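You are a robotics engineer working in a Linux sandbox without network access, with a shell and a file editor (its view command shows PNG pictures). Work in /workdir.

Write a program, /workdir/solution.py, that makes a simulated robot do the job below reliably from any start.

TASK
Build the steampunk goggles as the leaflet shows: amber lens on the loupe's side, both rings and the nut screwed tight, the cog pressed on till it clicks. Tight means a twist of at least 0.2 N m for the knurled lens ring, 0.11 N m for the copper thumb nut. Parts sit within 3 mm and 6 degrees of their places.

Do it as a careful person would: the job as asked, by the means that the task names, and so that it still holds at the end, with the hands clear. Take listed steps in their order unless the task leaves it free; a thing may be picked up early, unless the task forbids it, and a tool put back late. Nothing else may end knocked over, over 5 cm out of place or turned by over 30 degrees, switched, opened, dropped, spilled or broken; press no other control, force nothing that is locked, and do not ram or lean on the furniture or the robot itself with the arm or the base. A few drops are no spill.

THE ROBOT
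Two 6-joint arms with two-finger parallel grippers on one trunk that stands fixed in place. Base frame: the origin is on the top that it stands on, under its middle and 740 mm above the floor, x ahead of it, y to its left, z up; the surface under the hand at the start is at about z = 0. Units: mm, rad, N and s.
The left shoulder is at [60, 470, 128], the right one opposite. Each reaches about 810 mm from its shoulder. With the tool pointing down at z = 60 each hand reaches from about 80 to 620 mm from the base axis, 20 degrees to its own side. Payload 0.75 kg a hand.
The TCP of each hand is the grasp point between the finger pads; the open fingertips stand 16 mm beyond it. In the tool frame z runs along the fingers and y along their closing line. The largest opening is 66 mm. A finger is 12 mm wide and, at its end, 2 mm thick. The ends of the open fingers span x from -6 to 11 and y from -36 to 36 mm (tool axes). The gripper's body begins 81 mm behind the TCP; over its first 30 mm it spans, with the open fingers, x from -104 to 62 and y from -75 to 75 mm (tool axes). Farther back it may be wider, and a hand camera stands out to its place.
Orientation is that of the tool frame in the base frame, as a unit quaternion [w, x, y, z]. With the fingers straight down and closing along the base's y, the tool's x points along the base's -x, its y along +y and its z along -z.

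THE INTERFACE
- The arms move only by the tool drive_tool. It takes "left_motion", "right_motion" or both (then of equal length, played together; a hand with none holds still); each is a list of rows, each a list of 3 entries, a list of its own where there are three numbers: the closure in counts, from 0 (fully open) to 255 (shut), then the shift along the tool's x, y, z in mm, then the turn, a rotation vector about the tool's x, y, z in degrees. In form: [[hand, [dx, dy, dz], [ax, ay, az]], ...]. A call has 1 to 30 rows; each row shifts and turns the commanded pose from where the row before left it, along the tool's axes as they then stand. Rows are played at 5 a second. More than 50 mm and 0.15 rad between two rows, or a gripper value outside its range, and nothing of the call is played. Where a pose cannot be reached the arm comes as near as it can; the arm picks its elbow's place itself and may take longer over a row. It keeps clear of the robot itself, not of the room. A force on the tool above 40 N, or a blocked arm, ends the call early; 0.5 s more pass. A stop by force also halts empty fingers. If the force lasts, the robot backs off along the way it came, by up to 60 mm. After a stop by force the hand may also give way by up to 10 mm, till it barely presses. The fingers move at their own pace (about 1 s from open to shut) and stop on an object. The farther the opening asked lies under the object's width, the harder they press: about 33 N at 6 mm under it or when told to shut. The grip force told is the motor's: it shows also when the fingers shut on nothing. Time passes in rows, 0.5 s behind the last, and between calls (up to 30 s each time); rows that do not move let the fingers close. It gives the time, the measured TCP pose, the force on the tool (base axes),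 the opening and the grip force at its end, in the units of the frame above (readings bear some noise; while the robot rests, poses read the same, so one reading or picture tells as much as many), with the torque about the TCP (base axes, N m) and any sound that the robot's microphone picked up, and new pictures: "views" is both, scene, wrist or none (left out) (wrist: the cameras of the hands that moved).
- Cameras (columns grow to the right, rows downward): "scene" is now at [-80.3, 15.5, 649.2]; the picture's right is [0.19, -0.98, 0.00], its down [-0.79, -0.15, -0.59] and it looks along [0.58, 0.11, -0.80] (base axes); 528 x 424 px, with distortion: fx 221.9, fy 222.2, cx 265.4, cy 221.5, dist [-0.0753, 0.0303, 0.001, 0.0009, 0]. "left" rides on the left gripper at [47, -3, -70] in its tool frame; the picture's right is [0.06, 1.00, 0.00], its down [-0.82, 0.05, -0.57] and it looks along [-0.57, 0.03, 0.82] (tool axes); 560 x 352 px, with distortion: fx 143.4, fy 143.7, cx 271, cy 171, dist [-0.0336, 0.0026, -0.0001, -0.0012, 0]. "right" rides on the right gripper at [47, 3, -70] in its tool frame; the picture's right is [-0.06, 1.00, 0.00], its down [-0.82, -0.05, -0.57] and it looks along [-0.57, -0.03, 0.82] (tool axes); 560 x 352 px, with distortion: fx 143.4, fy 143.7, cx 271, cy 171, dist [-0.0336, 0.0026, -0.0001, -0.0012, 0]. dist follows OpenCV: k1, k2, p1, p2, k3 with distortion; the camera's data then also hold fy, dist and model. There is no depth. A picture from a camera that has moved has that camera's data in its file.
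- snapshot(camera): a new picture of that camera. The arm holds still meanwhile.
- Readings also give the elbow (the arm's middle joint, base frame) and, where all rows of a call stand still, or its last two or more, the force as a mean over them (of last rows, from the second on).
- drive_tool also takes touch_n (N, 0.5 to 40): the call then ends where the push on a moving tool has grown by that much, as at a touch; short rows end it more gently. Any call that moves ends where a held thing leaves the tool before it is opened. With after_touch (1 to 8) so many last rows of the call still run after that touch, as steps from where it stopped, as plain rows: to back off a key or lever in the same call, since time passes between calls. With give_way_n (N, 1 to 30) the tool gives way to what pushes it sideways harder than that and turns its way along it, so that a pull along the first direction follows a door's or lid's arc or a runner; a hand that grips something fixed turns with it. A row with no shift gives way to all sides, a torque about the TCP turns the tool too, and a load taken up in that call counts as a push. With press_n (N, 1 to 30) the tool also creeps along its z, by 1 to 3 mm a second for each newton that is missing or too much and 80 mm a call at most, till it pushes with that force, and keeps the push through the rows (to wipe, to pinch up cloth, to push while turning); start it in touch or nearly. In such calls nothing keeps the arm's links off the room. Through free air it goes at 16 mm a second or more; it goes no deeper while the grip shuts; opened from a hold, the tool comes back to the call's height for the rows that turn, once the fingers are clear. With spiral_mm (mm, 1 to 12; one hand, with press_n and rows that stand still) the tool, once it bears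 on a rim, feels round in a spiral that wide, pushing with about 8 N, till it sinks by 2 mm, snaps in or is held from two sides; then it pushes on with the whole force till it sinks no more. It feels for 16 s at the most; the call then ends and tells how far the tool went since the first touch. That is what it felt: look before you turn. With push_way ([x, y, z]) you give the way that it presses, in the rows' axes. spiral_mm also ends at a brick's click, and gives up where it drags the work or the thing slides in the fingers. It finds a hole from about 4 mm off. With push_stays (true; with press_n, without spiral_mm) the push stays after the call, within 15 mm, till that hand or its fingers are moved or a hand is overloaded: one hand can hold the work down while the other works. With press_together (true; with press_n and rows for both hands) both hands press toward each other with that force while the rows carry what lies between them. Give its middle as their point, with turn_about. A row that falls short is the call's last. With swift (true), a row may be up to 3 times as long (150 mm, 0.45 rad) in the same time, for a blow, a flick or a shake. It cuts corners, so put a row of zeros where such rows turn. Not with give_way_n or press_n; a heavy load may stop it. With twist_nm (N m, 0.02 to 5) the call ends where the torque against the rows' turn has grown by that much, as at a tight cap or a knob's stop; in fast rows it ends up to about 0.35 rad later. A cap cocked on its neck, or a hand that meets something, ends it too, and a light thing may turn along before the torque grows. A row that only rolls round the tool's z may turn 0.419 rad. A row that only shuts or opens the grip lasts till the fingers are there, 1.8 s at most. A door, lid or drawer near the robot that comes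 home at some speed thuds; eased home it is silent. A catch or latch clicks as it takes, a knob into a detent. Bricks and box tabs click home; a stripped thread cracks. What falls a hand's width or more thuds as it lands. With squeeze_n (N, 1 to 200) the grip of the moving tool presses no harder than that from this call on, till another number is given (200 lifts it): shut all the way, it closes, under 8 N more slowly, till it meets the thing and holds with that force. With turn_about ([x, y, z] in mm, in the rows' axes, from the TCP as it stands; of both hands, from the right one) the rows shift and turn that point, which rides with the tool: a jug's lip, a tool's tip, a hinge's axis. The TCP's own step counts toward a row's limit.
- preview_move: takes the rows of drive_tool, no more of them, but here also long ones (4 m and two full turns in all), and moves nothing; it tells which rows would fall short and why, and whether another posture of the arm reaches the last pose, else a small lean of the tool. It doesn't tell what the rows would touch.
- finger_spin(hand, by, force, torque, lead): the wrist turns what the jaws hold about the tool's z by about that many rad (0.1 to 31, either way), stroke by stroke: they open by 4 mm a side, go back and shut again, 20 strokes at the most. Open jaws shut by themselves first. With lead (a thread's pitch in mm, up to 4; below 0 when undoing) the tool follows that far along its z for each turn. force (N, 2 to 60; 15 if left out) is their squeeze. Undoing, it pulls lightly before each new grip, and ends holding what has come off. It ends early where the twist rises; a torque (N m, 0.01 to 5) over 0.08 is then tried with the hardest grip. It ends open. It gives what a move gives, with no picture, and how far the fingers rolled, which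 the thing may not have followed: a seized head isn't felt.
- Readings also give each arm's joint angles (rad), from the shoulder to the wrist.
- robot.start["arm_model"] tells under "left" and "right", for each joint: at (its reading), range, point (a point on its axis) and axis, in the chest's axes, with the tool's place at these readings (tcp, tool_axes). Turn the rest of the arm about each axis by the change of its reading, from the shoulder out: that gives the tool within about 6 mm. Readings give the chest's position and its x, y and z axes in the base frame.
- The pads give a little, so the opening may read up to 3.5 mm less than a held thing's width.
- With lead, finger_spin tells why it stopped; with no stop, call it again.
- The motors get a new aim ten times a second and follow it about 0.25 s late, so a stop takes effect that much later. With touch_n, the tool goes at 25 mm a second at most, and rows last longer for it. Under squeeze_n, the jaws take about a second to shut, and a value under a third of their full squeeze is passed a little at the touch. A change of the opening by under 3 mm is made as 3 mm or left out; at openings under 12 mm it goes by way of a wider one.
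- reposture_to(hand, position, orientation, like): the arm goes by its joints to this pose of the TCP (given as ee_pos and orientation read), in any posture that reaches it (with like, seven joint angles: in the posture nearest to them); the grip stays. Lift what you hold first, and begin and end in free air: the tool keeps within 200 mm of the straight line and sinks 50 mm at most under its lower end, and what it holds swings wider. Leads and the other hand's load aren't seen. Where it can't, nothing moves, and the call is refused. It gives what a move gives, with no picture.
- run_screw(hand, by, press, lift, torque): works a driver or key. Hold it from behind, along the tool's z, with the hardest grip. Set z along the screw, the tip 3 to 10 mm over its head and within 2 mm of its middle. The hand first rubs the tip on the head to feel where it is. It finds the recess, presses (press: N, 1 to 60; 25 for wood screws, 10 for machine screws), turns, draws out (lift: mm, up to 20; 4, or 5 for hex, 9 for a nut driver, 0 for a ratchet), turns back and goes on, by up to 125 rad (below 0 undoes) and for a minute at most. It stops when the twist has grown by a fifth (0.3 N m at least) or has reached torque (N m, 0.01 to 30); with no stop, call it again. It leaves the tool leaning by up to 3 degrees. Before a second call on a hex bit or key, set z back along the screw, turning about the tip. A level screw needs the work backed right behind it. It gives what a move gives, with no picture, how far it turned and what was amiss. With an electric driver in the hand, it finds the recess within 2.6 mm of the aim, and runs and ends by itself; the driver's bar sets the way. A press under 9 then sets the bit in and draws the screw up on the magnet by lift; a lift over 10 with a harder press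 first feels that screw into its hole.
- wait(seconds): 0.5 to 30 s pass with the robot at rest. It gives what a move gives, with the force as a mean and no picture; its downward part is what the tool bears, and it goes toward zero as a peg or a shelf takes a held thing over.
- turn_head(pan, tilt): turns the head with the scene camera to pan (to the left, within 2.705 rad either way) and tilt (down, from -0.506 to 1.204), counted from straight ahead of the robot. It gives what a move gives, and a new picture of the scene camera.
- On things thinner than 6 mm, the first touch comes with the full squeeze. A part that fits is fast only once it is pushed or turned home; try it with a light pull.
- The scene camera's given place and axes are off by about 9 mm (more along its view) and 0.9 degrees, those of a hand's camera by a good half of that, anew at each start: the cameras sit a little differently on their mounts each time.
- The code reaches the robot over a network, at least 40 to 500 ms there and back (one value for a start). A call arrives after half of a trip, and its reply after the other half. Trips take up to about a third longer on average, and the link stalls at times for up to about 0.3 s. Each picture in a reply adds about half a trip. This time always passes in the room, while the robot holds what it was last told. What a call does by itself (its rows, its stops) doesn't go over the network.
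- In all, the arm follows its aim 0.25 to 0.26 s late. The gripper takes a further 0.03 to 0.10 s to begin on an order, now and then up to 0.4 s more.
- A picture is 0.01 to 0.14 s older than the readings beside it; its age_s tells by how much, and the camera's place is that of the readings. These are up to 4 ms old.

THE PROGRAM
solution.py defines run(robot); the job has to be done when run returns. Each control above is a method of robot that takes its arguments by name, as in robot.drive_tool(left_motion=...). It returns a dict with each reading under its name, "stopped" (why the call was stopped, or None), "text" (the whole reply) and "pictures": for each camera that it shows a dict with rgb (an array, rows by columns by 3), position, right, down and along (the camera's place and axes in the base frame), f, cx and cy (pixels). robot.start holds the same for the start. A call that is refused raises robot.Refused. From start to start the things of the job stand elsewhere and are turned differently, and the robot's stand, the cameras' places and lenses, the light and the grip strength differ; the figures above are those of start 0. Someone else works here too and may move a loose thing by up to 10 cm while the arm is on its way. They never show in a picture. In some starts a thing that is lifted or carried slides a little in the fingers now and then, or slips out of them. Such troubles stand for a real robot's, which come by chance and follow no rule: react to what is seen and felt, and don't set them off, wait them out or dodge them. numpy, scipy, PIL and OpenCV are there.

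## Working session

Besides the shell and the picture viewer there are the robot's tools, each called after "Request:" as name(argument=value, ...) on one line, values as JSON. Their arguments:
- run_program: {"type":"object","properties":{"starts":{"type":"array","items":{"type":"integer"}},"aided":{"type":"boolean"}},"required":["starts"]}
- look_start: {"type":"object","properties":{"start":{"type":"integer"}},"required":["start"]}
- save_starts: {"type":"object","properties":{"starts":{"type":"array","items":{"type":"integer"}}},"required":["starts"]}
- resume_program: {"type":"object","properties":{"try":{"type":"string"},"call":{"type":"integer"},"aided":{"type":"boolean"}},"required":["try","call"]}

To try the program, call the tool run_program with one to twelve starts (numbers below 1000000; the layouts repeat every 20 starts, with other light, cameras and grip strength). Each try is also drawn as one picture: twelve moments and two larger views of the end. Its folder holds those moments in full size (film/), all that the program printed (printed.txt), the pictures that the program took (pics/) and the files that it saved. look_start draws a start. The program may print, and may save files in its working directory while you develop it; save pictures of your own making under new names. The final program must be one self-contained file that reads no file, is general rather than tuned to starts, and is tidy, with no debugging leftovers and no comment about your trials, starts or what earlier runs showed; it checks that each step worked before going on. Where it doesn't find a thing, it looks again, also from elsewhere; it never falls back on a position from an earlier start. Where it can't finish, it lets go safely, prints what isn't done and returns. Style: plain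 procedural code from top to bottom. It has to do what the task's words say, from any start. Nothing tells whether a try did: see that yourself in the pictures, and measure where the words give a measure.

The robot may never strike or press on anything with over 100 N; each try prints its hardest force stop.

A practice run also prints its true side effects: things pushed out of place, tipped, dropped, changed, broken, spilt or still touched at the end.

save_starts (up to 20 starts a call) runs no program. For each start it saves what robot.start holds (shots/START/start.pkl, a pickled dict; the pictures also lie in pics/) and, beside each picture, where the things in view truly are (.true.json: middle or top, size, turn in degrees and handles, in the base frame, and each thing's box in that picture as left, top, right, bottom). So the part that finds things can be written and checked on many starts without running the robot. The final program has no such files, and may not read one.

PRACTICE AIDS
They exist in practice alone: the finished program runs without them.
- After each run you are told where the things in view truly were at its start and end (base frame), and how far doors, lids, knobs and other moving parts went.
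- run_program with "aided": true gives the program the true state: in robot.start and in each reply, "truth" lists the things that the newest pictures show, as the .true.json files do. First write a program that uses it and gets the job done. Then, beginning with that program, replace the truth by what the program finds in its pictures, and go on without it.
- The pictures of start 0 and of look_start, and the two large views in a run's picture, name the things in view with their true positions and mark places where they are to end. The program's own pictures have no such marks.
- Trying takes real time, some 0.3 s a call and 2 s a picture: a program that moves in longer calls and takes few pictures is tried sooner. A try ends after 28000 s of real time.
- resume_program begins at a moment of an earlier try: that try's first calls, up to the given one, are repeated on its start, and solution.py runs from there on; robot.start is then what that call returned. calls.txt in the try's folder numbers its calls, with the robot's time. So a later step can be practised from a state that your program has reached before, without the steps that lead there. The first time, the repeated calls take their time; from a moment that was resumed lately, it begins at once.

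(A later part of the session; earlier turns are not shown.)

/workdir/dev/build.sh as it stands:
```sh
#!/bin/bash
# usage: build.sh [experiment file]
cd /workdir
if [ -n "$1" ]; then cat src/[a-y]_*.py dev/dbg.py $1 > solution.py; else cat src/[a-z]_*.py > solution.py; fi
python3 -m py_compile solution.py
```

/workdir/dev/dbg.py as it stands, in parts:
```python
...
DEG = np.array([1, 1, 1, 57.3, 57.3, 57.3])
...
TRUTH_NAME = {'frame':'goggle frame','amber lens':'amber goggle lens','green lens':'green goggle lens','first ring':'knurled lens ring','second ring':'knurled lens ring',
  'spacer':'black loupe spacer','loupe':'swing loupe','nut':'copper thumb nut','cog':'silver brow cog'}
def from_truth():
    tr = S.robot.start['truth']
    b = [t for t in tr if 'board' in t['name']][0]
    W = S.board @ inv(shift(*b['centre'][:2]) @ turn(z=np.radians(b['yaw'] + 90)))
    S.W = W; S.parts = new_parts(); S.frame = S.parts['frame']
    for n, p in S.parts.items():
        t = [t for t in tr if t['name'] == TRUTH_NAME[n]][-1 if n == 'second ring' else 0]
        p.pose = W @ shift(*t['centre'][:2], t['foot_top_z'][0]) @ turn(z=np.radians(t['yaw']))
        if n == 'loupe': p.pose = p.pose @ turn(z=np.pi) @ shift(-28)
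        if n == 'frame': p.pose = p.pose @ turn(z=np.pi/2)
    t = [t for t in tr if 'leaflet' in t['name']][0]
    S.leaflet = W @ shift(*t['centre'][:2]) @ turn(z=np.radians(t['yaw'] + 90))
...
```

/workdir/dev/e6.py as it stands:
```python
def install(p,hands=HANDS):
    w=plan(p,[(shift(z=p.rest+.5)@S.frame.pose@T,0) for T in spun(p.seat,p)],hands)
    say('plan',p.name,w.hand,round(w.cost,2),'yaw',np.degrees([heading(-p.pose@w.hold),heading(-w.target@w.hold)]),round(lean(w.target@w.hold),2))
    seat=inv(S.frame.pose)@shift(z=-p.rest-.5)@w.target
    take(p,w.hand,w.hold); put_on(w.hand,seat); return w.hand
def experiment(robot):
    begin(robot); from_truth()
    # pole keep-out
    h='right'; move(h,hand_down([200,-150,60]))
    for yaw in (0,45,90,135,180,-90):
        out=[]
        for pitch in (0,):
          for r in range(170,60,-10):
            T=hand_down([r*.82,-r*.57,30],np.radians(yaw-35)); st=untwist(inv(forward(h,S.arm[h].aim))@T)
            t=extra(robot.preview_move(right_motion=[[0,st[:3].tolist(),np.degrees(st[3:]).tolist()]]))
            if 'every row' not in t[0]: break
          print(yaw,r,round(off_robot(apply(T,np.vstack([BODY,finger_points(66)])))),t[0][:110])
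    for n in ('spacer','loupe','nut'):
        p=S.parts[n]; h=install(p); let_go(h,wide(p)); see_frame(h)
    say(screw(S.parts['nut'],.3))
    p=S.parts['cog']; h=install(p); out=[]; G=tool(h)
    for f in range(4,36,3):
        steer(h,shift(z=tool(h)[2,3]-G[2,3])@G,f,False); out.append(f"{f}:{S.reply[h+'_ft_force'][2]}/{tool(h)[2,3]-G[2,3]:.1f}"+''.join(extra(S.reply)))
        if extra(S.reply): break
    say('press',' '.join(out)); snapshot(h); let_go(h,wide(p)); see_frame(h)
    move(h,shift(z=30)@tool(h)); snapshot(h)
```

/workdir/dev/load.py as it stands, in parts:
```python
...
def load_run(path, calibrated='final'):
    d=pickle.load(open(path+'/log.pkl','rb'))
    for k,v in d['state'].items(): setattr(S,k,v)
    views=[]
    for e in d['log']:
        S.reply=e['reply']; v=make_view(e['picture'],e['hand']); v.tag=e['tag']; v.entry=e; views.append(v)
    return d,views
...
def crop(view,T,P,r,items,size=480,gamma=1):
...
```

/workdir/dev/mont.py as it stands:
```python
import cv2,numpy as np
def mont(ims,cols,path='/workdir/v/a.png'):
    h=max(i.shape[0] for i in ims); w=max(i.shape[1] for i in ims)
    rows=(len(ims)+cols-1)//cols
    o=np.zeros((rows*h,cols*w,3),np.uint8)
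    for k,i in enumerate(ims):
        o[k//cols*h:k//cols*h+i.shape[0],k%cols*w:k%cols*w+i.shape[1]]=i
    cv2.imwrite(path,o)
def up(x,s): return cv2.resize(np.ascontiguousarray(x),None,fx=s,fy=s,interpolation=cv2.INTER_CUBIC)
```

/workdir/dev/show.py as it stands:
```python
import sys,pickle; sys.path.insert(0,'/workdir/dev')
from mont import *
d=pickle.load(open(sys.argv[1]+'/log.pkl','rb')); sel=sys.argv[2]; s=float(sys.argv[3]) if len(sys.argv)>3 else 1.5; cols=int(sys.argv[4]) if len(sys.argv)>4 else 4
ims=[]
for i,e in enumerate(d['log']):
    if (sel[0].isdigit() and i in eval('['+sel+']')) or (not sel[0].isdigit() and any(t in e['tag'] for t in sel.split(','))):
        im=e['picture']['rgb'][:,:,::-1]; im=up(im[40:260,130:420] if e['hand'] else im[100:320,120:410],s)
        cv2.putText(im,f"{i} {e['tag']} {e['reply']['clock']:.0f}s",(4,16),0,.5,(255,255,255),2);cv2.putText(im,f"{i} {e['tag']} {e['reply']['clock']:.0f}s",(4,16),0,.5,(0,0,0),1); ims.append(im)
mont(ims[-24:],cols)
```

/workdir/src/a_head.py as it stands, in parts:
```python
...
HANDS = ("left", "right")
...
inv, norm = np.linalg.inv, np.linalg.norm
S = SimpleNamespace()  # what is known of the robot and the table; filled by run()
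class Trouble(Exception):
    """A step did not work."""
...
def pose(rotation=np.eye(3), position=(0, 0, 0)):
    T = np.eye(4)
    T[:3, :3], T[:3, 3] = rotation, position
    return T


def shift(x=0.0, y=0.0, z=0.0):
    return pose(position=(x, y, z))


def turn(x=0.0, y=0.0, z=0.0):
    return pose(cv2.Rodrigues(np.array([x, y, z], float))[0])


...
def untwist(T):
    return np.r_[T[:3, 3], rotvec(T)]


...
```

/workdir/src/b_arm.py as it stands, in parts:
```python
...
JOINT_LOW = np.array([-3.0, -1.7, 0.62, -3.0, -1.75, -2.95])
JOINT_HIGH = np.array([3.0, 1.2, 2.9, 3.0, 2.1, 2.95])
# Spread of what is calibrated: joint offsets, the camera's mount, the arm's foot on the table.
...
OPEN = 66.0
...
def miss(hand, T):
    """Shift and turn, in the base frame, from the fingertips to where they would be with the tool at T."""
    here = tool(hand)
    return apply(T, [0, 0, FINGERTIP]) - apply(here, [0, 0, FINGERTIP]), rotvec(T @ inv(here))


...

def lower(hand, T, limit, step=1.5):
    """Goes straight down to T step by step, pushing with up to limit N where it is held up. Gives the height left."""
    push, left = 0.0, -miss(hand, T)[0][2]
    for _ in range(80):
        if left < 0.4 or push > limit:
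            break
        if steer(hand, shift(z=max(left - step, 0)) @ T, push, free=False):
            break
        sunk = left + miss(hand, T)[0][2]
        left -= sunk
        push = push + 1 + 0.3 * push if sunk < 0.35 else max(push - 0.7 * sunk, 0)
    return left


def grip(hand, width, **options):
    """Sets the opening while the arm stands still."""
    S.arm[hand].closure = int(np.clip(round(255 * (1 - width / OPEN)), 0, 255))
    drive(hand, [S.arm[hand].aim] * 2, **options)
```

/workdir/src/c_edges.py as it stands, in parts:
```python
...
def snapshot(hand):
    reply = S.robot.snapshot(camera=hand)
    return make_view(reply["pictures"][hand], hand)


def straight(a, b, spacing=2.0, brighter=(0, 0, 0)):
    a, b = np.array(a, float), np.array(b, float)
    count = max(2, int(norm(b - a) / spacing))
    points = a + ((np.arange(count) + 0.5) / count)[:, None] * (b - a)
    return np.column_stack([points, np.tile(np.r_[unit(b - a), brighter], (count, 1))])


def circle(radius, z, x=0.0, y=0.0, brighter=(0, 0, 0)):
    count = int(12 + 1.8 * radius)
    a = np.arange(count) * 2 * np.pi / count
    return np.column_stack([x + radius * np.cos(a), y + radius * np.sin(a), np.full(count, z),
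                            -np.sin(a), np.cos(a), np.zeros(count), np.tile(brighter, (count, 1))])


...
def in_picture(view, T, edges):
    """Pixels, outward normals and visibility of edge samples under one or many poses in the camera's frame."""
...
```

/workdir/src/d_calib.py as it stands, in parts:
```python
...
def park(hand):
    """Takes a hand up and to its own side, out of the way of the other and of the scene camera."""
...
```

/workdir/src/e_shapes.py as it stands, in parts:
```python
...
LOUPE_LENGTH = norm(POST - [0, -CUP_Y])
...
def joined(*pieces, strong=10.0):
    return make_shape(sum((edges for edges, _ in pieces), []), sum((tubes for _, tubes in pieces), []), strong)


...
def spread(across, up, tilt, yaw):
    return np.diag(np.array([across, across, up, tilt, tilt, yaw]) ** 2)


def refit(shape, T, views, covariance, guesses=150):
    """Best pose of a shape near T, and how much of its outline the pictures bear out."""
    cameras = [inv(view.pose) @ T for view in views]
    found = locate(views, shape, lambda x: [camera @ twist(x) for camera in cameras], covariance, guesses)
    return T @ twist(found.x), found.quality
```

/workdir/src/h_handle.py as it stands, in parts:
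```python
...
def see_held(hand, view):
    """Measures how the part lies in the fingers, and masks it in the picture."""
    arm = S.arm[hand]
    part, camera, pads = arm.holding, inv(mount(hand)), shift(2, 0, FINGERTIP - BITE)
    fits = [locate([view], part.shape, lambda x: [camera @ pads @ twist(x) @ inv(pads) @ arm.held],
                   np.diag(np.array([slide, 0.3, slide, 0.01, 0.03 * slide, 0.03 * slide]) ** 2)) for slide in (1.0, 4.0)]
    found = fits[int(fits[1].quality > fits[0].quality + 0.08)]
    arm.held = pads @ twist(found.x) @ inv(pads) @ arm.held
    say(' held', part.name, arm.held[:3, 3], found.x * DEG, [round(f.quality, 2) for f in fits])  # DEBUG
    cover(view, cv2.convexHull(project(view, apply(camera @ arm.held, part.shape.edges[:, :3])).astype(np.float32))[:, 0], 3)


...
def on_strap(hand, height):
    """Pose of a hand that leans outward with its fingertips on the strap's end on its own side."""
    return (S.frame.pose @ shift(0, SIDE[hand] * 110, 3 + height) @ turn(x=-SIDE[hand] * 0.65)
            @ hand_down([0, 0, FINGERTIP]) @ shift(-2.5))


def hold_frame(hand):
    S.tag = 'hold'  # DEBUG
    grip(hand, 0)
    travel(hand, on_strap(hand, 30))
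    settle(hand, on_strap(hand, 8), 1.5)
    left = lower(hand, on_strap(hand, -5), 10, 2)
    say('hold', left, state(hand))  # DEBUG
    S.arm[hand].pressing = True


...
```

View /workdir/v/a.png

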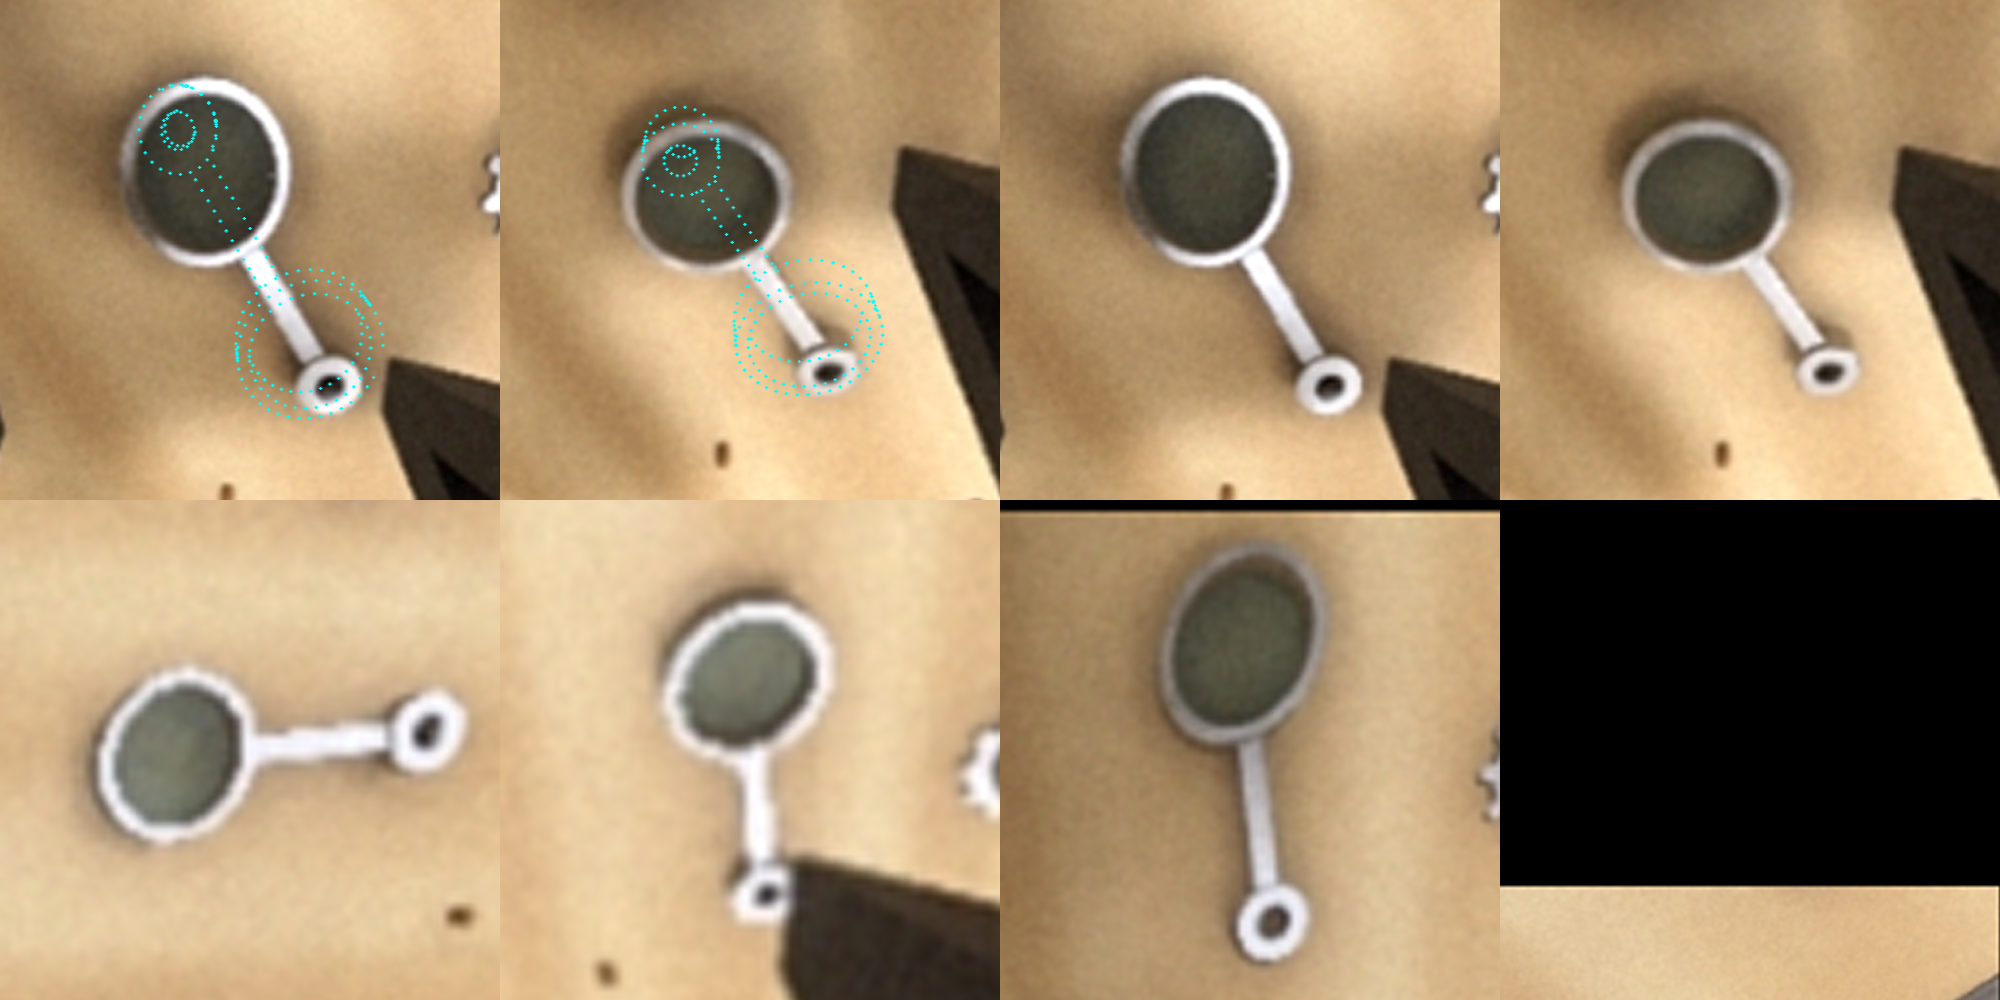

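Request:
run_program(starts=[22], aided=true)

```text
start 22: the program ran to its end; ended at 19 s after 65 calls; force stops 0; side effects: none; picture: runs/017_start22/film.png
truly, at the start (base frame, mm): goggle frame middle [220.0, 25.0, 38.0], turned -90.0 degrees; green goggle lens middle [371.0, -33.0, 5.0], turned -80.0 degrees; amber goggle lens middle [154.0, 209.0, 14.0], turned -122.0 degrees; black loupe spacer middle [283.0, -33.0, 22.0], turned -137.0 degrees; swing loupe middle [181.0, -205.0, 13.0], turned -88.0 degrees; knurled lens ring middle [308.0, 256.0, 16.0], turned 18.0 degrees; knurled lens ring middle [170.0, 290.0, 16.0], turned -90.0 degrees; copper thumb nut middle [338.0, -208.0, 7.0], turned 179.0 degrees; silver brow cog middle [128.0, -192.0, 16.0], turned 21.0 degrees; goggles leaflet middle [524.0, 38.0, 133.0], turned -88.0 degrees; goggles project board middle [220.0, 25.0, 11.0], turned -90.0 degrees
truly, at the end (base frame, mm): goggle frame middle [220.0, 25.0, 38.0], turned -90.0 degrees; green goggle lens middle [371.0, -33.0, 5.0], turned -80.0 degrees; amber goggle lens middle [154.0, 209.0, 14.0], turned -122.0 degrees; black loupe spacer middle [283.0, -33.0, 22.0], turned -137.0 degrees; swing loupe middle [181.0, -205.0, 13.0], turned -88.0 degrees; knurled lens ring middle [308.0, 256.0, 16.0], turned 18.0 degrees; knurled lens ring middle [170.0, 290.0, 16.0], turned -90.0 degrees; copper thumb nut middle [338.0, -208.0, 7.0], turned 179.0 degrees; silver brow cog middle [128.0, -192.0, 16.0], turned 21.0 degrees; goggles project board middle [220.0, 25.0, 11.0], turned -90.0 degrees; goggles leaflet middle [524.0, 38.0, 133.0], turned -88.0 degrees; art brush middle [532.0, 690.0, 125.0], turned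 -176.0 degrees; art brush middle [525.0, 699.0, 126.0], turned -162.0 degrees; tall glass middle [546.0, 704.0, 75.0], turned 90.0 degrees
right hand would fall short: row 3 (row 3: the arm would meet the robot's body; short by 140.0 mm and 0.0 rad; no clear posture reaches the last pose from here) [ 0.  0. -1.]
10 20 ['3 body:180', '3 body:180', '3 body:180', '3 body:121', '1tched:43']
10 35 ['3 body:180', '3 body:180', '3 body:180', '3 body:121', '1tched:44']
10 60 ['3 body:180', '3 body:180', '3 body:180', '3 body:121', '1tched:48']
-10 20 ['3 body:165', '3 body:166', '3 body:166', '3 body:107', '3 body:62']
-10 35 ['3 body:165', '3 body:166', '3 body:166', '3 body:107', '3 body:62']
-10 60 ['3 body:165', '3 body:166', '3 body:166', '3 body:107', '3 body:62']
-35 20 ['3 body:179', '3 body:178', '3 body:179', '3 body:119', '3 body:74']
-35 35 ['3 body:179', '3 body:178', '3 body:179', '3 body:119', '3 body:74']
-35 60 ['3 body:179', '3 body:178', '3 body:179', '3 body:119', '3 body:74']
-60 20 ['2 body:68', '2 body:80', '2 body:80', '3 body:182', '3 body:137']
-60 35 ['2 body:69', '2 body:61', '2 body:79', '3 body:184', '3 body:137']
-60 60 ['2 body:67', '2 body:78', '2 body:80', '3 body:182', '3 body:137']
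```

```bash
cd /workdir; sed -i "s/if n == 'loupe': p.pose = p.pose @ turn(z=np.pi) @ shift(-28)/if n == 'loupe': p.pose = p.pose @ shift(-28)/" dev/dbg.py
python3 - <<'EOF'
s=open('/workdir/src/b_arm.py').read()
s=s.replace("JOINT_HIGH = np.array([3.0, 1.2,","JOINT_HIGH = np.array([1.31, 1.2,")
s=s.replace('''def lower(hand, T, limit, step=1.5):''','''def lower(hand, T, limit):''')
s=s.replace('''    push, left = 0.0, -miss(hand, T)[0][2]
    for _ in range(80):
        if left < 0.4 or push > limit:
            break
''','''    push = 0.0
    left = depth = -miss(hand, T)[0][2]
    for _ in range(80):
        if left < 0.4 or push > limit:
            break
        step = np.clip(0.5 * min(depth - left - 2, left - 2), 1.5, 6) if push < 1.5 else 1.5
''')
open('/workdir/src/b_arm.py','w').write(s)
s=open('/workdir/src/h_handle.py').read()
s=s.replace("on_strap(hand, -5), 10, 2)","on_strap(hand, -5), 10)").replace("[round(f.quality, 2) for f in fits]","np.array([f.quality for f in fits])")
open('/workdir/src/h_handle.py','w').write(s)
EOF
cat > /tmp/l.py <<'EOF'
exec(open('/workdir/dev/load.py').read())
from scipy.optimize import minimize
d,V=load_run('runs/016_start22')
p=S.parts['loupe']; T0=p.pose@shift(28)@turn(z=np.pi)@shift(-28)
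vs=[v for v in V if 'loupe' in v.tag]+[V[i] for i in (13,14,15)]
def mk(z_st,w,zt,ri,rh):
    st=[straight((7,-w,z_st),(32,-w,z_st)),straight((32,w,z_st),(7,w,z_st))],[]
    return joined(([circle(6.5,8),circle(rh,8)],[]),([circle(15,zt,LOUPE_LENGTH),circle(ri,zt,LOUPE_LENGTH)],[]),st)
best=[4,2,8,12.5,2.75]
for it in range(2):
  for k,vals in enumerate([(3,4,5,6,7,8),(1.75,2,2.25,2.5),(5,6,7,8),(12,12.5,13),(2.25,2.5,2.75,3)]):
    qs=[]
    for x in vals:
        b=list(best); b[k]=x; qs.append(refit(mk(*b),T0,vs,spread(2,.5,.005,.03),40)[1])
    best[k]=vals[int(np.argmax(qs))]; print(k,np.array(qs),best)
T,q=refit(mk(*best),T0,vs,spread(2,.5,.005,.03)); print(untwist(inv(T0)@T)*DEG,q,refit(p.shape,T0,vs[:2],spread(2,.5,.005,.03))[1])
ims=[crop(v,T,[24,0,4],42,[(mk(*best),T)] ,400) for v in vs[:4]]
for n,r in (('cog',16),('nut',18)):
    p=S.parts[n]; c=sorted(V[1:],key=lambda v:norm(v.pose[:3,3]-p.pose[:3,3])+1e3*(1-in_picture(v,inv(v.pose)@p.pose,p.shape.edges)[2].mean()))[:4]
    T,q=refit(p.shape,p.pose,c,spread(2,.5,.005,.03)); print(n,q,untwist(inv(p.pose)@T)*DEG); ims+=[crop(v,T,[0,0,7],r,[(p.shape,T)],400) for v in c]
mont(ims,4)
EOF
python3 /tmp/l.py
```

```text
0 [0.79 0.8  0.81 0.8  0.79 0.76] [5, 2, 8, 12.5, 2.75]
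1 [0.77 0.81 0.82 0.81] [5, 2.25, 8, 12.5, 2.75]
2 [0.71 0.76 0.8  0.82] [5, 2.25, 8, 12.5, 2.75]
3 [0.79 0.82 0.71] [5, 2.25, 8, 12.5, 2.75]
4 [0.79 0.81 0.82 0.81] [5, 2.25, 8, 12.5, 2.75]
0 [0.79 0.81 0.82 0.81 0.79 0.77] [5, 2.25, 8, 12.5, 2.75]
1 [0.77 0.81 0.82 0.81] [5, 2.25, 8, 12.5, 2.75]
2 [0.71 0.76 0.8  0.82] [5, 2.25, 8, 12.5, 2.75]
3 [0.79 0.82 0.71] [5, 2.25, 8, 12.5, 2.75]
4 [0.79 0.81 0.82 0.81] [5, 2.25, 8, 12.5, 2.75]
[ 0.03 -0.13  0.96 -0.05 -0.1   0.52] 0.8157114769244513 0.6740418359760293
cog 0.5105195491154839 [-0.39 -0.12  0.84 -0.   -0.01  0.  ]
nut 0.684701528211873 [-1.26  1.39  0.05 -0.05 -0.02  0.  ]
```

View /workdir/v/a.png

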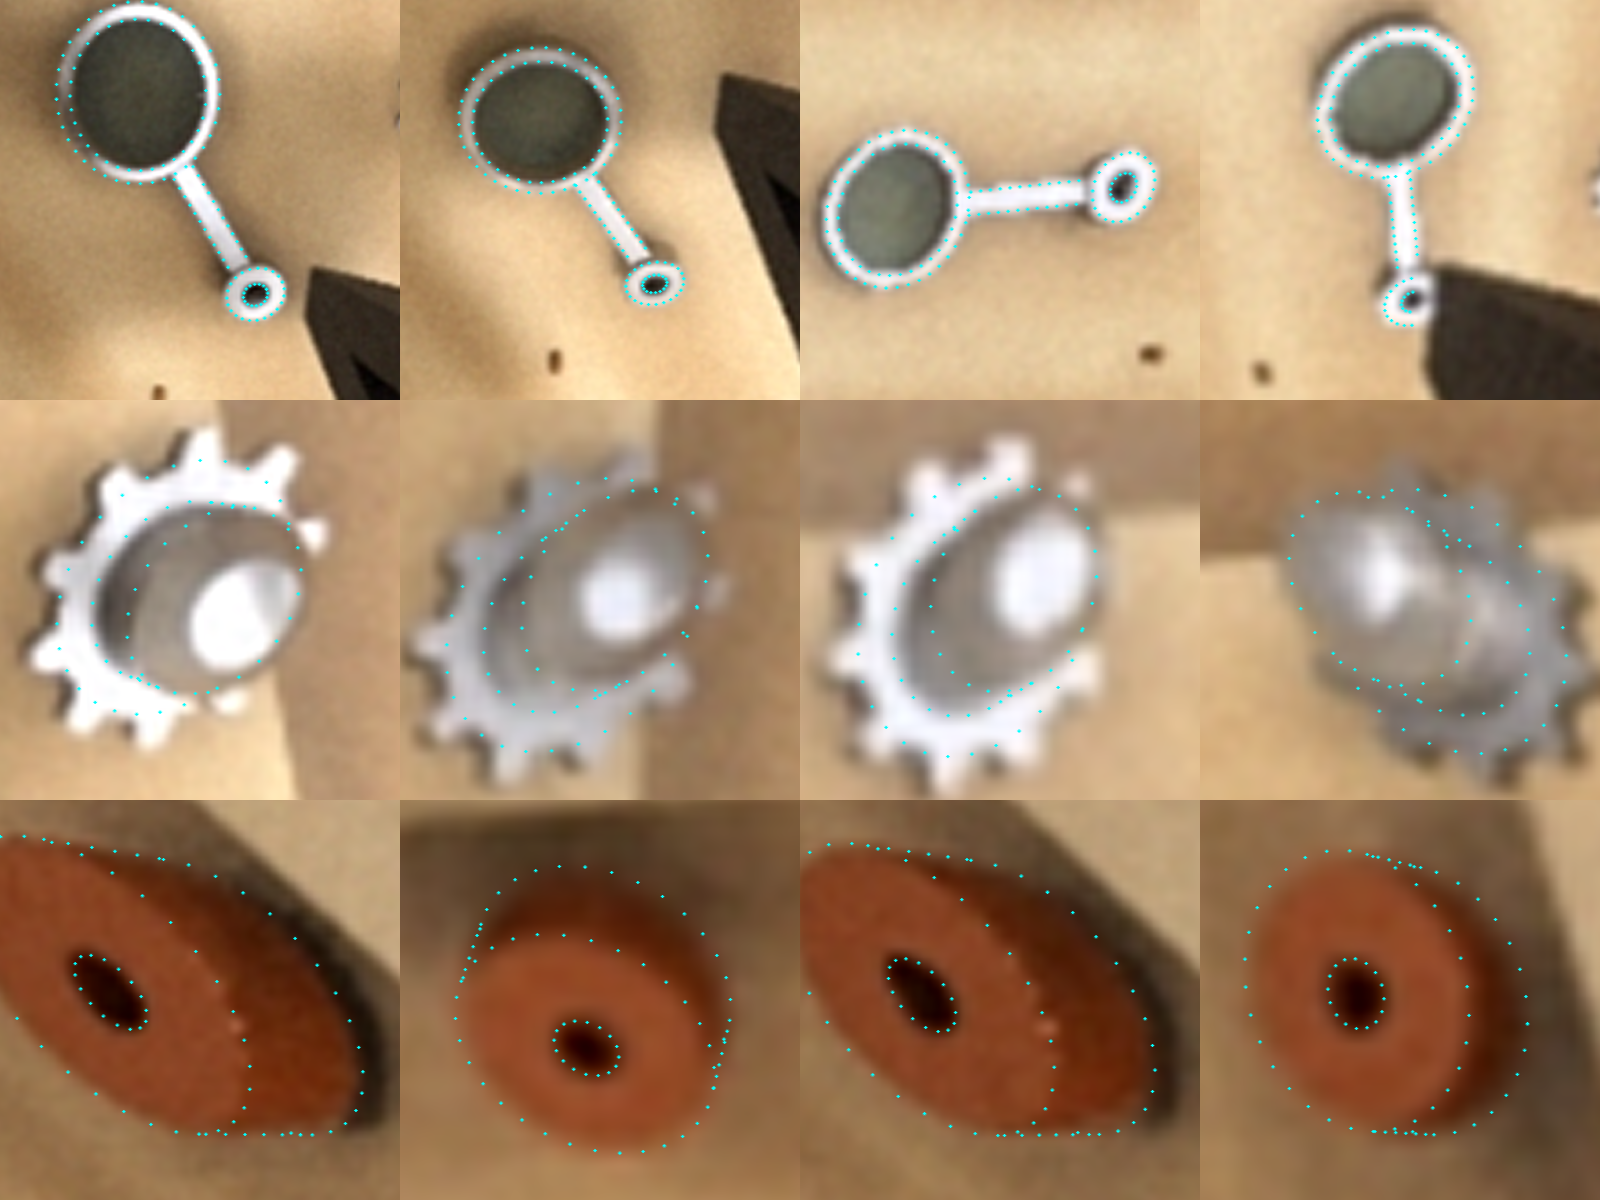

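```bash
cd /workdir; sed -i 's/STEM = .*/STEM = [straight((7, -2.2, 5.5), (32, -2.2, 5.5)), straight((32, 2.2, 5.5), (7, 2.2, 5.5))], []/' src/e_shapes.py
python3 - <<'EOF'
s=open('/workdir/dev/e6.py').read()
a=s.index('    # pole'); b=s.index("    for n in ('spacer'")
open('/workdir/dev/e6.py','w').write(s[:a]+s[b:])
EOF
dev/build.sh dev/e6.py
```

```text
(no output)
```

Request:
run_program(starts=[22], aided=true)

```text
start 22: the program ran to its end; ended at 73 s after 49 calls; force stops 0; side effects: none; picture: runs/018_start22/film.png
truly, at the start (base frame, mm): goggle frame middle [220.0, 25.0, 38.0], turned -90.0 degrees; green goggle lens middle [371.0, -33.0, 5.0], turned -80.0 degrees; amber goggle lens middle [154.0, 209.0, 14.0], turned -122.0 degrees; black loupe spacer middle [283.0, -33.0, 22.0], turned -137.0 degrees; swing loupe middle [181.0, -205.0, 13.0], turned -88.0 degrees; knurled lens ring middle [308.0, 256.0, 16.0], turned 18.0 degrees; knurled lens ring middle [170.0, 290.0, 16.0], turned -90.0 degrees; copper thumb nut middle [338.0, -208.0, 7.0], turned 179.0 degrees; silver brow cog middle [128.0, -192.0, 16.0], turned 21.0 degrees; goggles leaflet middle [524.0, 38.0, 133.0], turned -88.0 degrees; goggles project board middle [220.0, 25.0, 11.0], turned -90.0 degrees
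truly, at the end (base frame, mm): goggle frame middle [220.0, 25.0, 38.0], turned -90.0 degrees; green goggle lens middle [371.0, -33.0, 5.0], turned -80.0 degrees; amber goggle lens middle [154.0, 209.0, 14.0], turned -122.0 degrees; black loupe spacer middle [280.0, -130.0, 22.0], turned -140.0 degrees; swing loupe middle [181.0, -205.0, 13.0], turned -88.0 degrees; knurled lens ring middle [308.0, 256.0, 16.0], turned 18.0 degrees; knurled lens ring middle [170.0, 290.0, 16.0], turned -90.0 degrees; copper thumb nut middle [338.0, -208.0, 7.0], turned 179.0 degrees; silver brow cog middle [128.0, -192.0, 16.0], turned 21.0 degrees; goggles project board middle [220.0, 25.0, 11.0], turned -90.0 degrees; goggles leaflet middle [524.0, 38.0, 133.0], turned -88.0 degrees; tall glass middle [546.0, 704.0, 75.0], turned 90.0 degrees
65s plan spacer right 0.12 yaw [58.45 55.45] 0.0
72s spacer seen [-2.87 -4.31 -0.28 -0.    0.03  0.  ] 0.17
Traceback (most recent call last):
  File "solution.py", line 1110, in run
    experiment(robot)
    ~~~~~~~~~~^^^^^^^
  File "solution.py", line 1123, in experiment
    p=S.parts[n]; h=install(p); let_go(h,wide(p)); see_frame(h)
                    ~~~~~~~^^^
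  File "solution.py", line 1119, in install
    take(p,w.hand,w.hold); put_on(w.hand,seat); return w.hand
    ~~~~^^^^^^^^^^^^^^^^^
  File "solution.py", line 942, in take
    raise Trouble(f"the {part.name} is not where it was")
<run_path>.Trouble: the spacer is not where it was
```

```bash
cd /workdir; python3 - <<'EOF'
s=open('/workdir/dev/e6.py').read()
s=s.replace("def install(p,hands=HANDS):","""def install(p):
    for k in range(3):
        try: return install1(p)
        except Trouble as e:
            print(e)
            for h in HANDS: S.arm[h].holding=None; grip(h,OPEN); park(h)
            t=[t for t in S.robot.snapshot(camera='scene')['truth'] if t['name']==TRUTH_NAME[p.name]][0]; print(t)
            p.pose = S.W @ shift(*t['centre'][:2], t['foot_top_z'][0]) @ turn(z=np.radians(t['yaw'])) @ shift(-28*(p.name=='loupe'))
    raise Trouble('x')
def install1(p,hands=HANDS):""")
open('/workdir/dev/e6.py','w').write(s)
EOF
dev/build.sh dev/e6.py
```

```text
(no output)
```

Request:
run_program(starts=[22], aided=true)

```text
start 22: the program ran to its end; ended at 652 s after 483 calls; force stops 0; side effects: none; picture: runs/019_start22/film.png
truly, at the start (base frame, mm): goggle frame middle [220.0, 25.0, 38.0], turned -90.0 degrees; green goggle lens middle [371.0, -33.0, 5.0], turned -80.0 degrees; amber goggle lens middle [154.0, 209.0, 14.0], turned -122.0 degrees; black loupe spacer middle [283.0, -33.0, 22.0], turned -137.0 degrees; swing loupe middle [181.0, -205.0, 13.0], turned -88.0 degrees; knurled lens ring middle [308.0, 256.0, 16.0], turned 18.0 degrees; knurled lens ring middle [170.0, 290.0, 16.0], turned -90.0 degrees; copper thumb nut middle [338.0, -208.0, 7.0], turned 179.0 degrees; silver brow cog middle [128.0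, -192.0, 16.0], turned 21.0 degrees; goggles leaflet middle [524.0, 38.0, 133.0], turned -88.0 degrees; goggles project board middle [220.0, 25.0, 11.0], turned -90.0 degrees
truly, at the end (base frame, mm): goggle frame middle [224.0, 28.0, 38.0], turned -87.0 degrees; green goggle lens middle [371.0, -33.0, 5.0], turned -80.0 degrees; amber goggle lens middle [155.0, 210.0, 14.0], turned -122.0 degrees; black loupe spacer middle [250.0, -53.0, 37.0], turned -139.0 degrees; swing loupe middle [243.0, -26.0, 52.0], turned 103.0 degrees; knurled lens ring middle [309.0, 258.0, 16.0], turned 18.0 degrees; knurled lens ring middle [171.0, 291.0, 16.0], turned -90.0 degrees; copper thumb nut middle [250.0, -53.0, 66.0], turned 77.0 degrees; silver brow cog middle [239.0, 29.0, 47.0], turned 23.0 degrees; goggles project board middle [221.0, 26.0, 11.0], turned -90.0 degrees; goggles leaflet middle [524.0, 38.0, 133.0], turned -88.0 degrees; art brush middle [532.0, 690.0, 125.0], turned -176.0 degrees; art brush middle [525.0, 699.0, 126.0], turned -162.0 degrees; tall glass middle [546.0, 704.0, 75.0], turned 90.0 degrees
-0.1 0.50:0.14/-0.4 0.75:0.18/-0.6 1.00:0.13/-0.4 1.25:0.17/-0.4 1.50:0.11/-0.4 1.75:0.10/-0.5 2.00:0.13/-0.7 2.25:0.12/-0.8 2.50:0.12/-0.7 2.75:0.13/-0.8 3.00:0.12/-0.9 3.25:0.14/-1.0 3.50:0.15/-1.1 [-0.83  2.4   1.15]
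456s  frame [ 0.32  0.04  0.15  0.06 -0.07  0.35] 0.45
466s  regrip [-0.33 -0.32 -0.39] F[ 0.2 -1.1  2. ] M[-0.08  0.09  0.08] w20.8 g32.5 []
486s  stroke 0.25:0.18/-0.0 0.50:0.13/0.1 0.75:0.09/-0.0 1.00:0.14/-0.1 1.25:0.18/0.0 1.50:0.13/0.0 1.75:0.14/-0.1 2.00:0.13/-0.2 2.25:0.09/-0.2 2.50:0.13/-0.5 2.75:0.13/-0.6 3.00:0.11/-0.4 3.25:0.13/-0.5 3.50:0.14/-0.7 [-0.57  2.31  0.33]
500s  frame [0.42 0.02 0.06 0.05 0.01 0.1 ] 0.43
510s  regrip [-0.36  0.35 -0.1 ] F[-0.6 -1.6  0.4] M[-0.06 -0.14  0.05] w20.5 g33.2 []
531s  stroke 0.25:0.13/-0.1 0.50:0.12/-0.1 0.75:0.17/-0.2 1.00:0.08/-0.2 1.25:0.13/-0.3 1.50:0.16/-0.4 1.75:0.10/-0.4 2.00:0.14/-0.4 2.25:0.16/-0.5 2.50:0.14/-0.5 2.75:0.10/-0.6 3.00:0.13/-0.7 3.25:0.13/-0.8 3.50:0.09/-0.9 [-0.81  1.41  0.81]
544s  frame [ 0.52 -0.09 -0.14  0.11  0.05  0.26] 0.45
550s  regrip [-0.09 -0.62  0.3 ] F[3.9 9.3 0.2] M[-0.15  0.11  0.11] w20.5 g33.3 []
570s  stroke 0.25:0.08/-0.2 0.50:0.13/-0.2 0.75:0.09/-0.3 1.00:0.13/-0.3 1.25:0.16/-0.3 1.50:0.15/-0.2 1.75:0.13/-0.3 2.00:0.19/-0.6 2.25:0.09/-0.7 2.50:0.18/-0.6 2.75:0.16/-0.6 3.00:0.13/-0.6 3.25:0.11/-0.7 3.50:0.10/-1.1 [-0.54  1.84  1.41]
581s  frame [ 0.2  -0.11 -0.52  0.11 -0.01 -0.16] 0.35
581s False
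581s plan cog right 0.08 yaw [66.45 67.6 ] 0.02
592s cog seen [ 0.42  0.6   2.22  0.15  0.16 -0.  ] 0.55
601s  gripped [ 0.11  0.57 -0.28] F[ 1.8  2.9 -0.6] M[0.1  0.02 0.09] w12.8 g32.3 []
602s  held cog [ 1.72  0.02 19.73] [-0.07  0.01 -0.04 -0.    0.45 -0.  ] [0.54 0.57]
609s  held cog [ 1.79  0.05 19.78] [ 0.05  0.03  0.05 -0.01  0.24 -0.  ] [0.39 0.36]
609s  frame [ 0.18  0.19  1.12  0.03 -0.18  0.71] 0.54
616s  held cog [ 3.09  0.06 16.72] [ 1.2   0.01 -3.06 -0.01  0.71 -0.02] [0.35 0.47]
616s  frame [-0.2   0.1  -0.93  0.08 -0.04 -0.47] 0.31
621s  hover True [0.51 0.21 0.8 ]
628s  lowered 2.5 [ 0.35  0.14 -2.51] F[ 1.6  2.8 10.9] M[-0.18  0.11  0.13] w12.8 g32.8 []
630s  held cog [ 3.21  0.07 16.76] [ 0.1   0.01  0.04 -0.    0.26  0.01] [0.5  0.51]
630s  frame [ 0.39  1.16  0.24 -0.   -0.03  0.17] 0.31
634s  hover True [0.41 0.36 0.37]
640s  lowered 2.1 [ 0.15  0.29 -2.14] F[-3.4 -9.5  7.5] M[ 0.03 -0.07  0.11] w12.8 g33.1 []
645s press 4:8.7/0.0 7:11.5/0.0 10:14.7/-0.4 13:18.6/-0.9heard: snap
650s  frame [ 0.31  0.77  0.77  0.06 -0.01  0.3 ] 0.29
```

```bash
cd /workdir; grep -v "held\| frame \[" runs/019*/printed.txt | cut -c1-330 | head -32; python3 dev/show.py runs/019_start22 'loupe put,nut put,nut screw,cog put' 1.25 6
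```

```text
65s plan spacer right 0.12 yaw [58.45 55.45] 0.0
72s spacer seen [-0.02  0.29  0.71  0.16  0.97 -0.  ] 0.67
80s  gripped [ 0.12  0.34 -0.9 ] F[ 1.2  3.3 -0.2] M[ 0.08 -0.04  0.14] w12.5 g33.1 []
90s  hover True [-0.23  0.26 -0.41]
106s  lowered 0.5 [ 0.39  0.02 -0.48] F[-1.6 -4.  10.3] M[ 0.03 -0.02  0.17] w12.2 g33.3 []
111s plan loupe right 0.92 yaw [122.45 -32.09] 0.0
120s loupe seen [-0.12 -0.28  0.94  0.14 -0.19  0.57] 0.55
126s  gripped [-0.39  0.47  0.96] F[ 0.3 -2.   2.4] M[ 0.1  -0.03  0.07] w12.5 g33.0 []
150s  hover True [0.07 0.19 0.28]
168s  lowered 1.0 [-0.22 -0.23 -0.99] F[-1.6 -4.5  5.9] M[ 0.13 -0.07  0.13] w12.5 g32.9 []
173s plan nut right 0.07 yaw [-0.55 60.4 ] 0.01
180s nut seen [-0.99  0.98 -0.14 -0.05 -0.12 -0.  ] 0.5
187s  gripped [1.01 0.66 1.  ] F[-4.6 -4.8  0.4] M[ 0.05 -0.06  0.15] w20.8 g33.2 []
198s  hover True [0.21 0.34 0.37]
210s  lowered 0.6 [-0.55 -0.68 -0.65] F[-2.7 -6.6  6.4] M[ 0.15 -0.07  0.09] w20.8 g33.0 []
241s hold 7.984510955891579 F[ 1.3 -2.8 12.9] M[-0.16  0.26 -0.05] w0.0 g25.5 []
255s  regrip [-0.14 -0.2  -0.22] F[2.4 6.2 0.4] M[-0.11  0.04  0.08] w20.5 g33.6 []
276s  stroke 0.25:0.14/-0.2 0.50:0.09/-0.2 0.75:0.16/-0.2 1.00:0.18/-0.3 1.25:0.19/-0.3 1.50:0.16/-0.5 1.75:0.15/-0.6 2.00:0.17/-0.5 2.25:0.20/-0.5 2.50:0.17/-0.7 2.75:0.17/-0.7 3.00:0.11/-0.7 3.25:0.15/-0.8 3.50:0.13/-1.0 [-0.67  1.3   0.77]
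303s  regrip [ 0.12 -0.65 -1.34] F[0.5 1.9 0.6] M[-0.03 -0.06  0.12] w20.8 g33.0 []
324s  stroke 0.25:0.12/-0.1 0.50:0.10/-0.2 0.75:0.13/-0.2 1.00:0.13/-0.5 1.25:0.15/-0.5 1.50:0.13/-0.3 1.75:0.12/-0.3 2.00:0.10/-0.6 2.25:0.14/-0.6 2.50:0.16/-0.6 2.75:0.16/-0.7 3.00:0.13/-0.7 3.25:0.06/-0.7 3.50:0.09/-0.6 [-0.63  2.18 -0.72]
342s  regrip [ 0.47 -0.06  0.51] F[1.9 6.  0.6] M[-0.14 -0.04  0.09] w20.8 g33.0 []
362s  stroke 0.25:0.10/-0.2 0.50:0.12/-0.3 0.75:0.13/-0.5 1.00:0.20/-0.5 1.25:0.17/-0.5 1.50:0.19/-0.5 1.75:0.13/-0.4 2.00:0.11/-0.5 2.25:0.10/-0.4 2.50:0.11/-0.5 2.75:0.11/-0.8 3.00:0.10/-0.9 3.25:0.11/-1.0 3.50:0.08/-0.9 [-0.7   1.75  1.42]
381s  regrip [-0.11 -0.64  0.42] F[ 0.8  1.2 -0.5] M[-0.08  0.06  0.09] w20.5 g33.3 []
401s  stroke 0.25:0.10/0.0 0.50:0.12/-0.2 0.75:0.15/-0.3 1.00:0.19/-0.4 1.25:0.18/-0.5 1.50:0.15/-0.6 1.75:0.17/-0.7 2.00:0.17/-0.7 2.25:0.18/-0.7 2.50:0.17/-0.8 2.75:0.13/-0.6 3.00:0.10/-0.7 3.25:0.13/-0.8 3.50:0.13/-1.1 [-0.85  2.91  1.55]
421s  regrip [-0.04 -0.14  0.04] F[-0.7 -0.3  0. ] M[-0.03  0.07  0.08] w20.5 g32.4 []
442s  stroke 0.25:0.11/-0.1 0.50:0.14/-0.4 0.75:0.18/-0.6 1.00:0.13/-0.4 1.25:0.17/-0.4 1.50:0.11/-0.4 1.75:0.10/-0.5 2.00:0.13/-0.7 2.25:0.12/-0.8 2.50:0.12/-0.7 2.75:0.13/-0.8 3.00:0.12/-0.9 3.25:0.14/-1.0 3.50:0.15/-1.1 [-0.83  2.4   1.15]
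466s  regrip [-0.33 -0.32 -0.39] F[ 0.2 -1.1  2. ] M[-0.08  0.09  0.08] w20.8 g32.5 []
486s  stroke 0.25:0.18/-0.0 0.50:0.13/0.1 0.75:0.09/-0.0 1.00:0.14/-0.1 1.25:0.18/0.0 1.50:0.13/0.0 1.75:0.14/-0.1 2.00:0.13/-0.2 2.25:0.09/-0.2 2.50:0.13/-0.5 2.75:0.13/-0.6 3.00:0.11/-0.4 3.25:0.13/-0.5 3.50:0.14/-0.7 [-0.57  2.31  0.33]
510s  regrip [-0.36  0.35 -0.1 ] F[-0.6 -1.6  0.4] M[-0.06 -0.14  0.05] w20.5 g33.2 []
531s  stroke 0.25:0.13/-0.1 0.50:0.12/-0.1 0.75:0.17/-0.2 1.00:0.08/-0.2 1.25:0.13/-0.3 1.50:0.16/-0.4 1.75:0.10/-0.4 2.00:0.14/-0.4 2.25:0.16/-0.5 2.50:0.14/-0.5 2.75:0.10/-0.6 3.00:0.13/-0.7 3.25:0.13/-0.8 3.50:0.09/-0.9 [-0.81  1.41  0.81]
550s  regrip [-0.09 -0.62  0.3 ] F[3.9 9.3 0.2] M[-0.15  0.11  0.11] w20.5 g33.3 []
570s  stroke 0.25:0.08/-0.2 0.50:0.13/-0.2 0.75:0.09/-0.3 1.00:0.13/-0.3 1.25:0.16/-0.3 1.50:0.15/-0.2 1.75:0.13/-0.3 2.00:0.19/-0.6 2.25:0.09/-0.7 2.50:0.18/-0.6 2.75:0.16/-0.6 3.00:0.13/-0.6 3.25:0.11/-0.7 3.50:0.10/-1.1 [-0.54  1.84  1.41]
```

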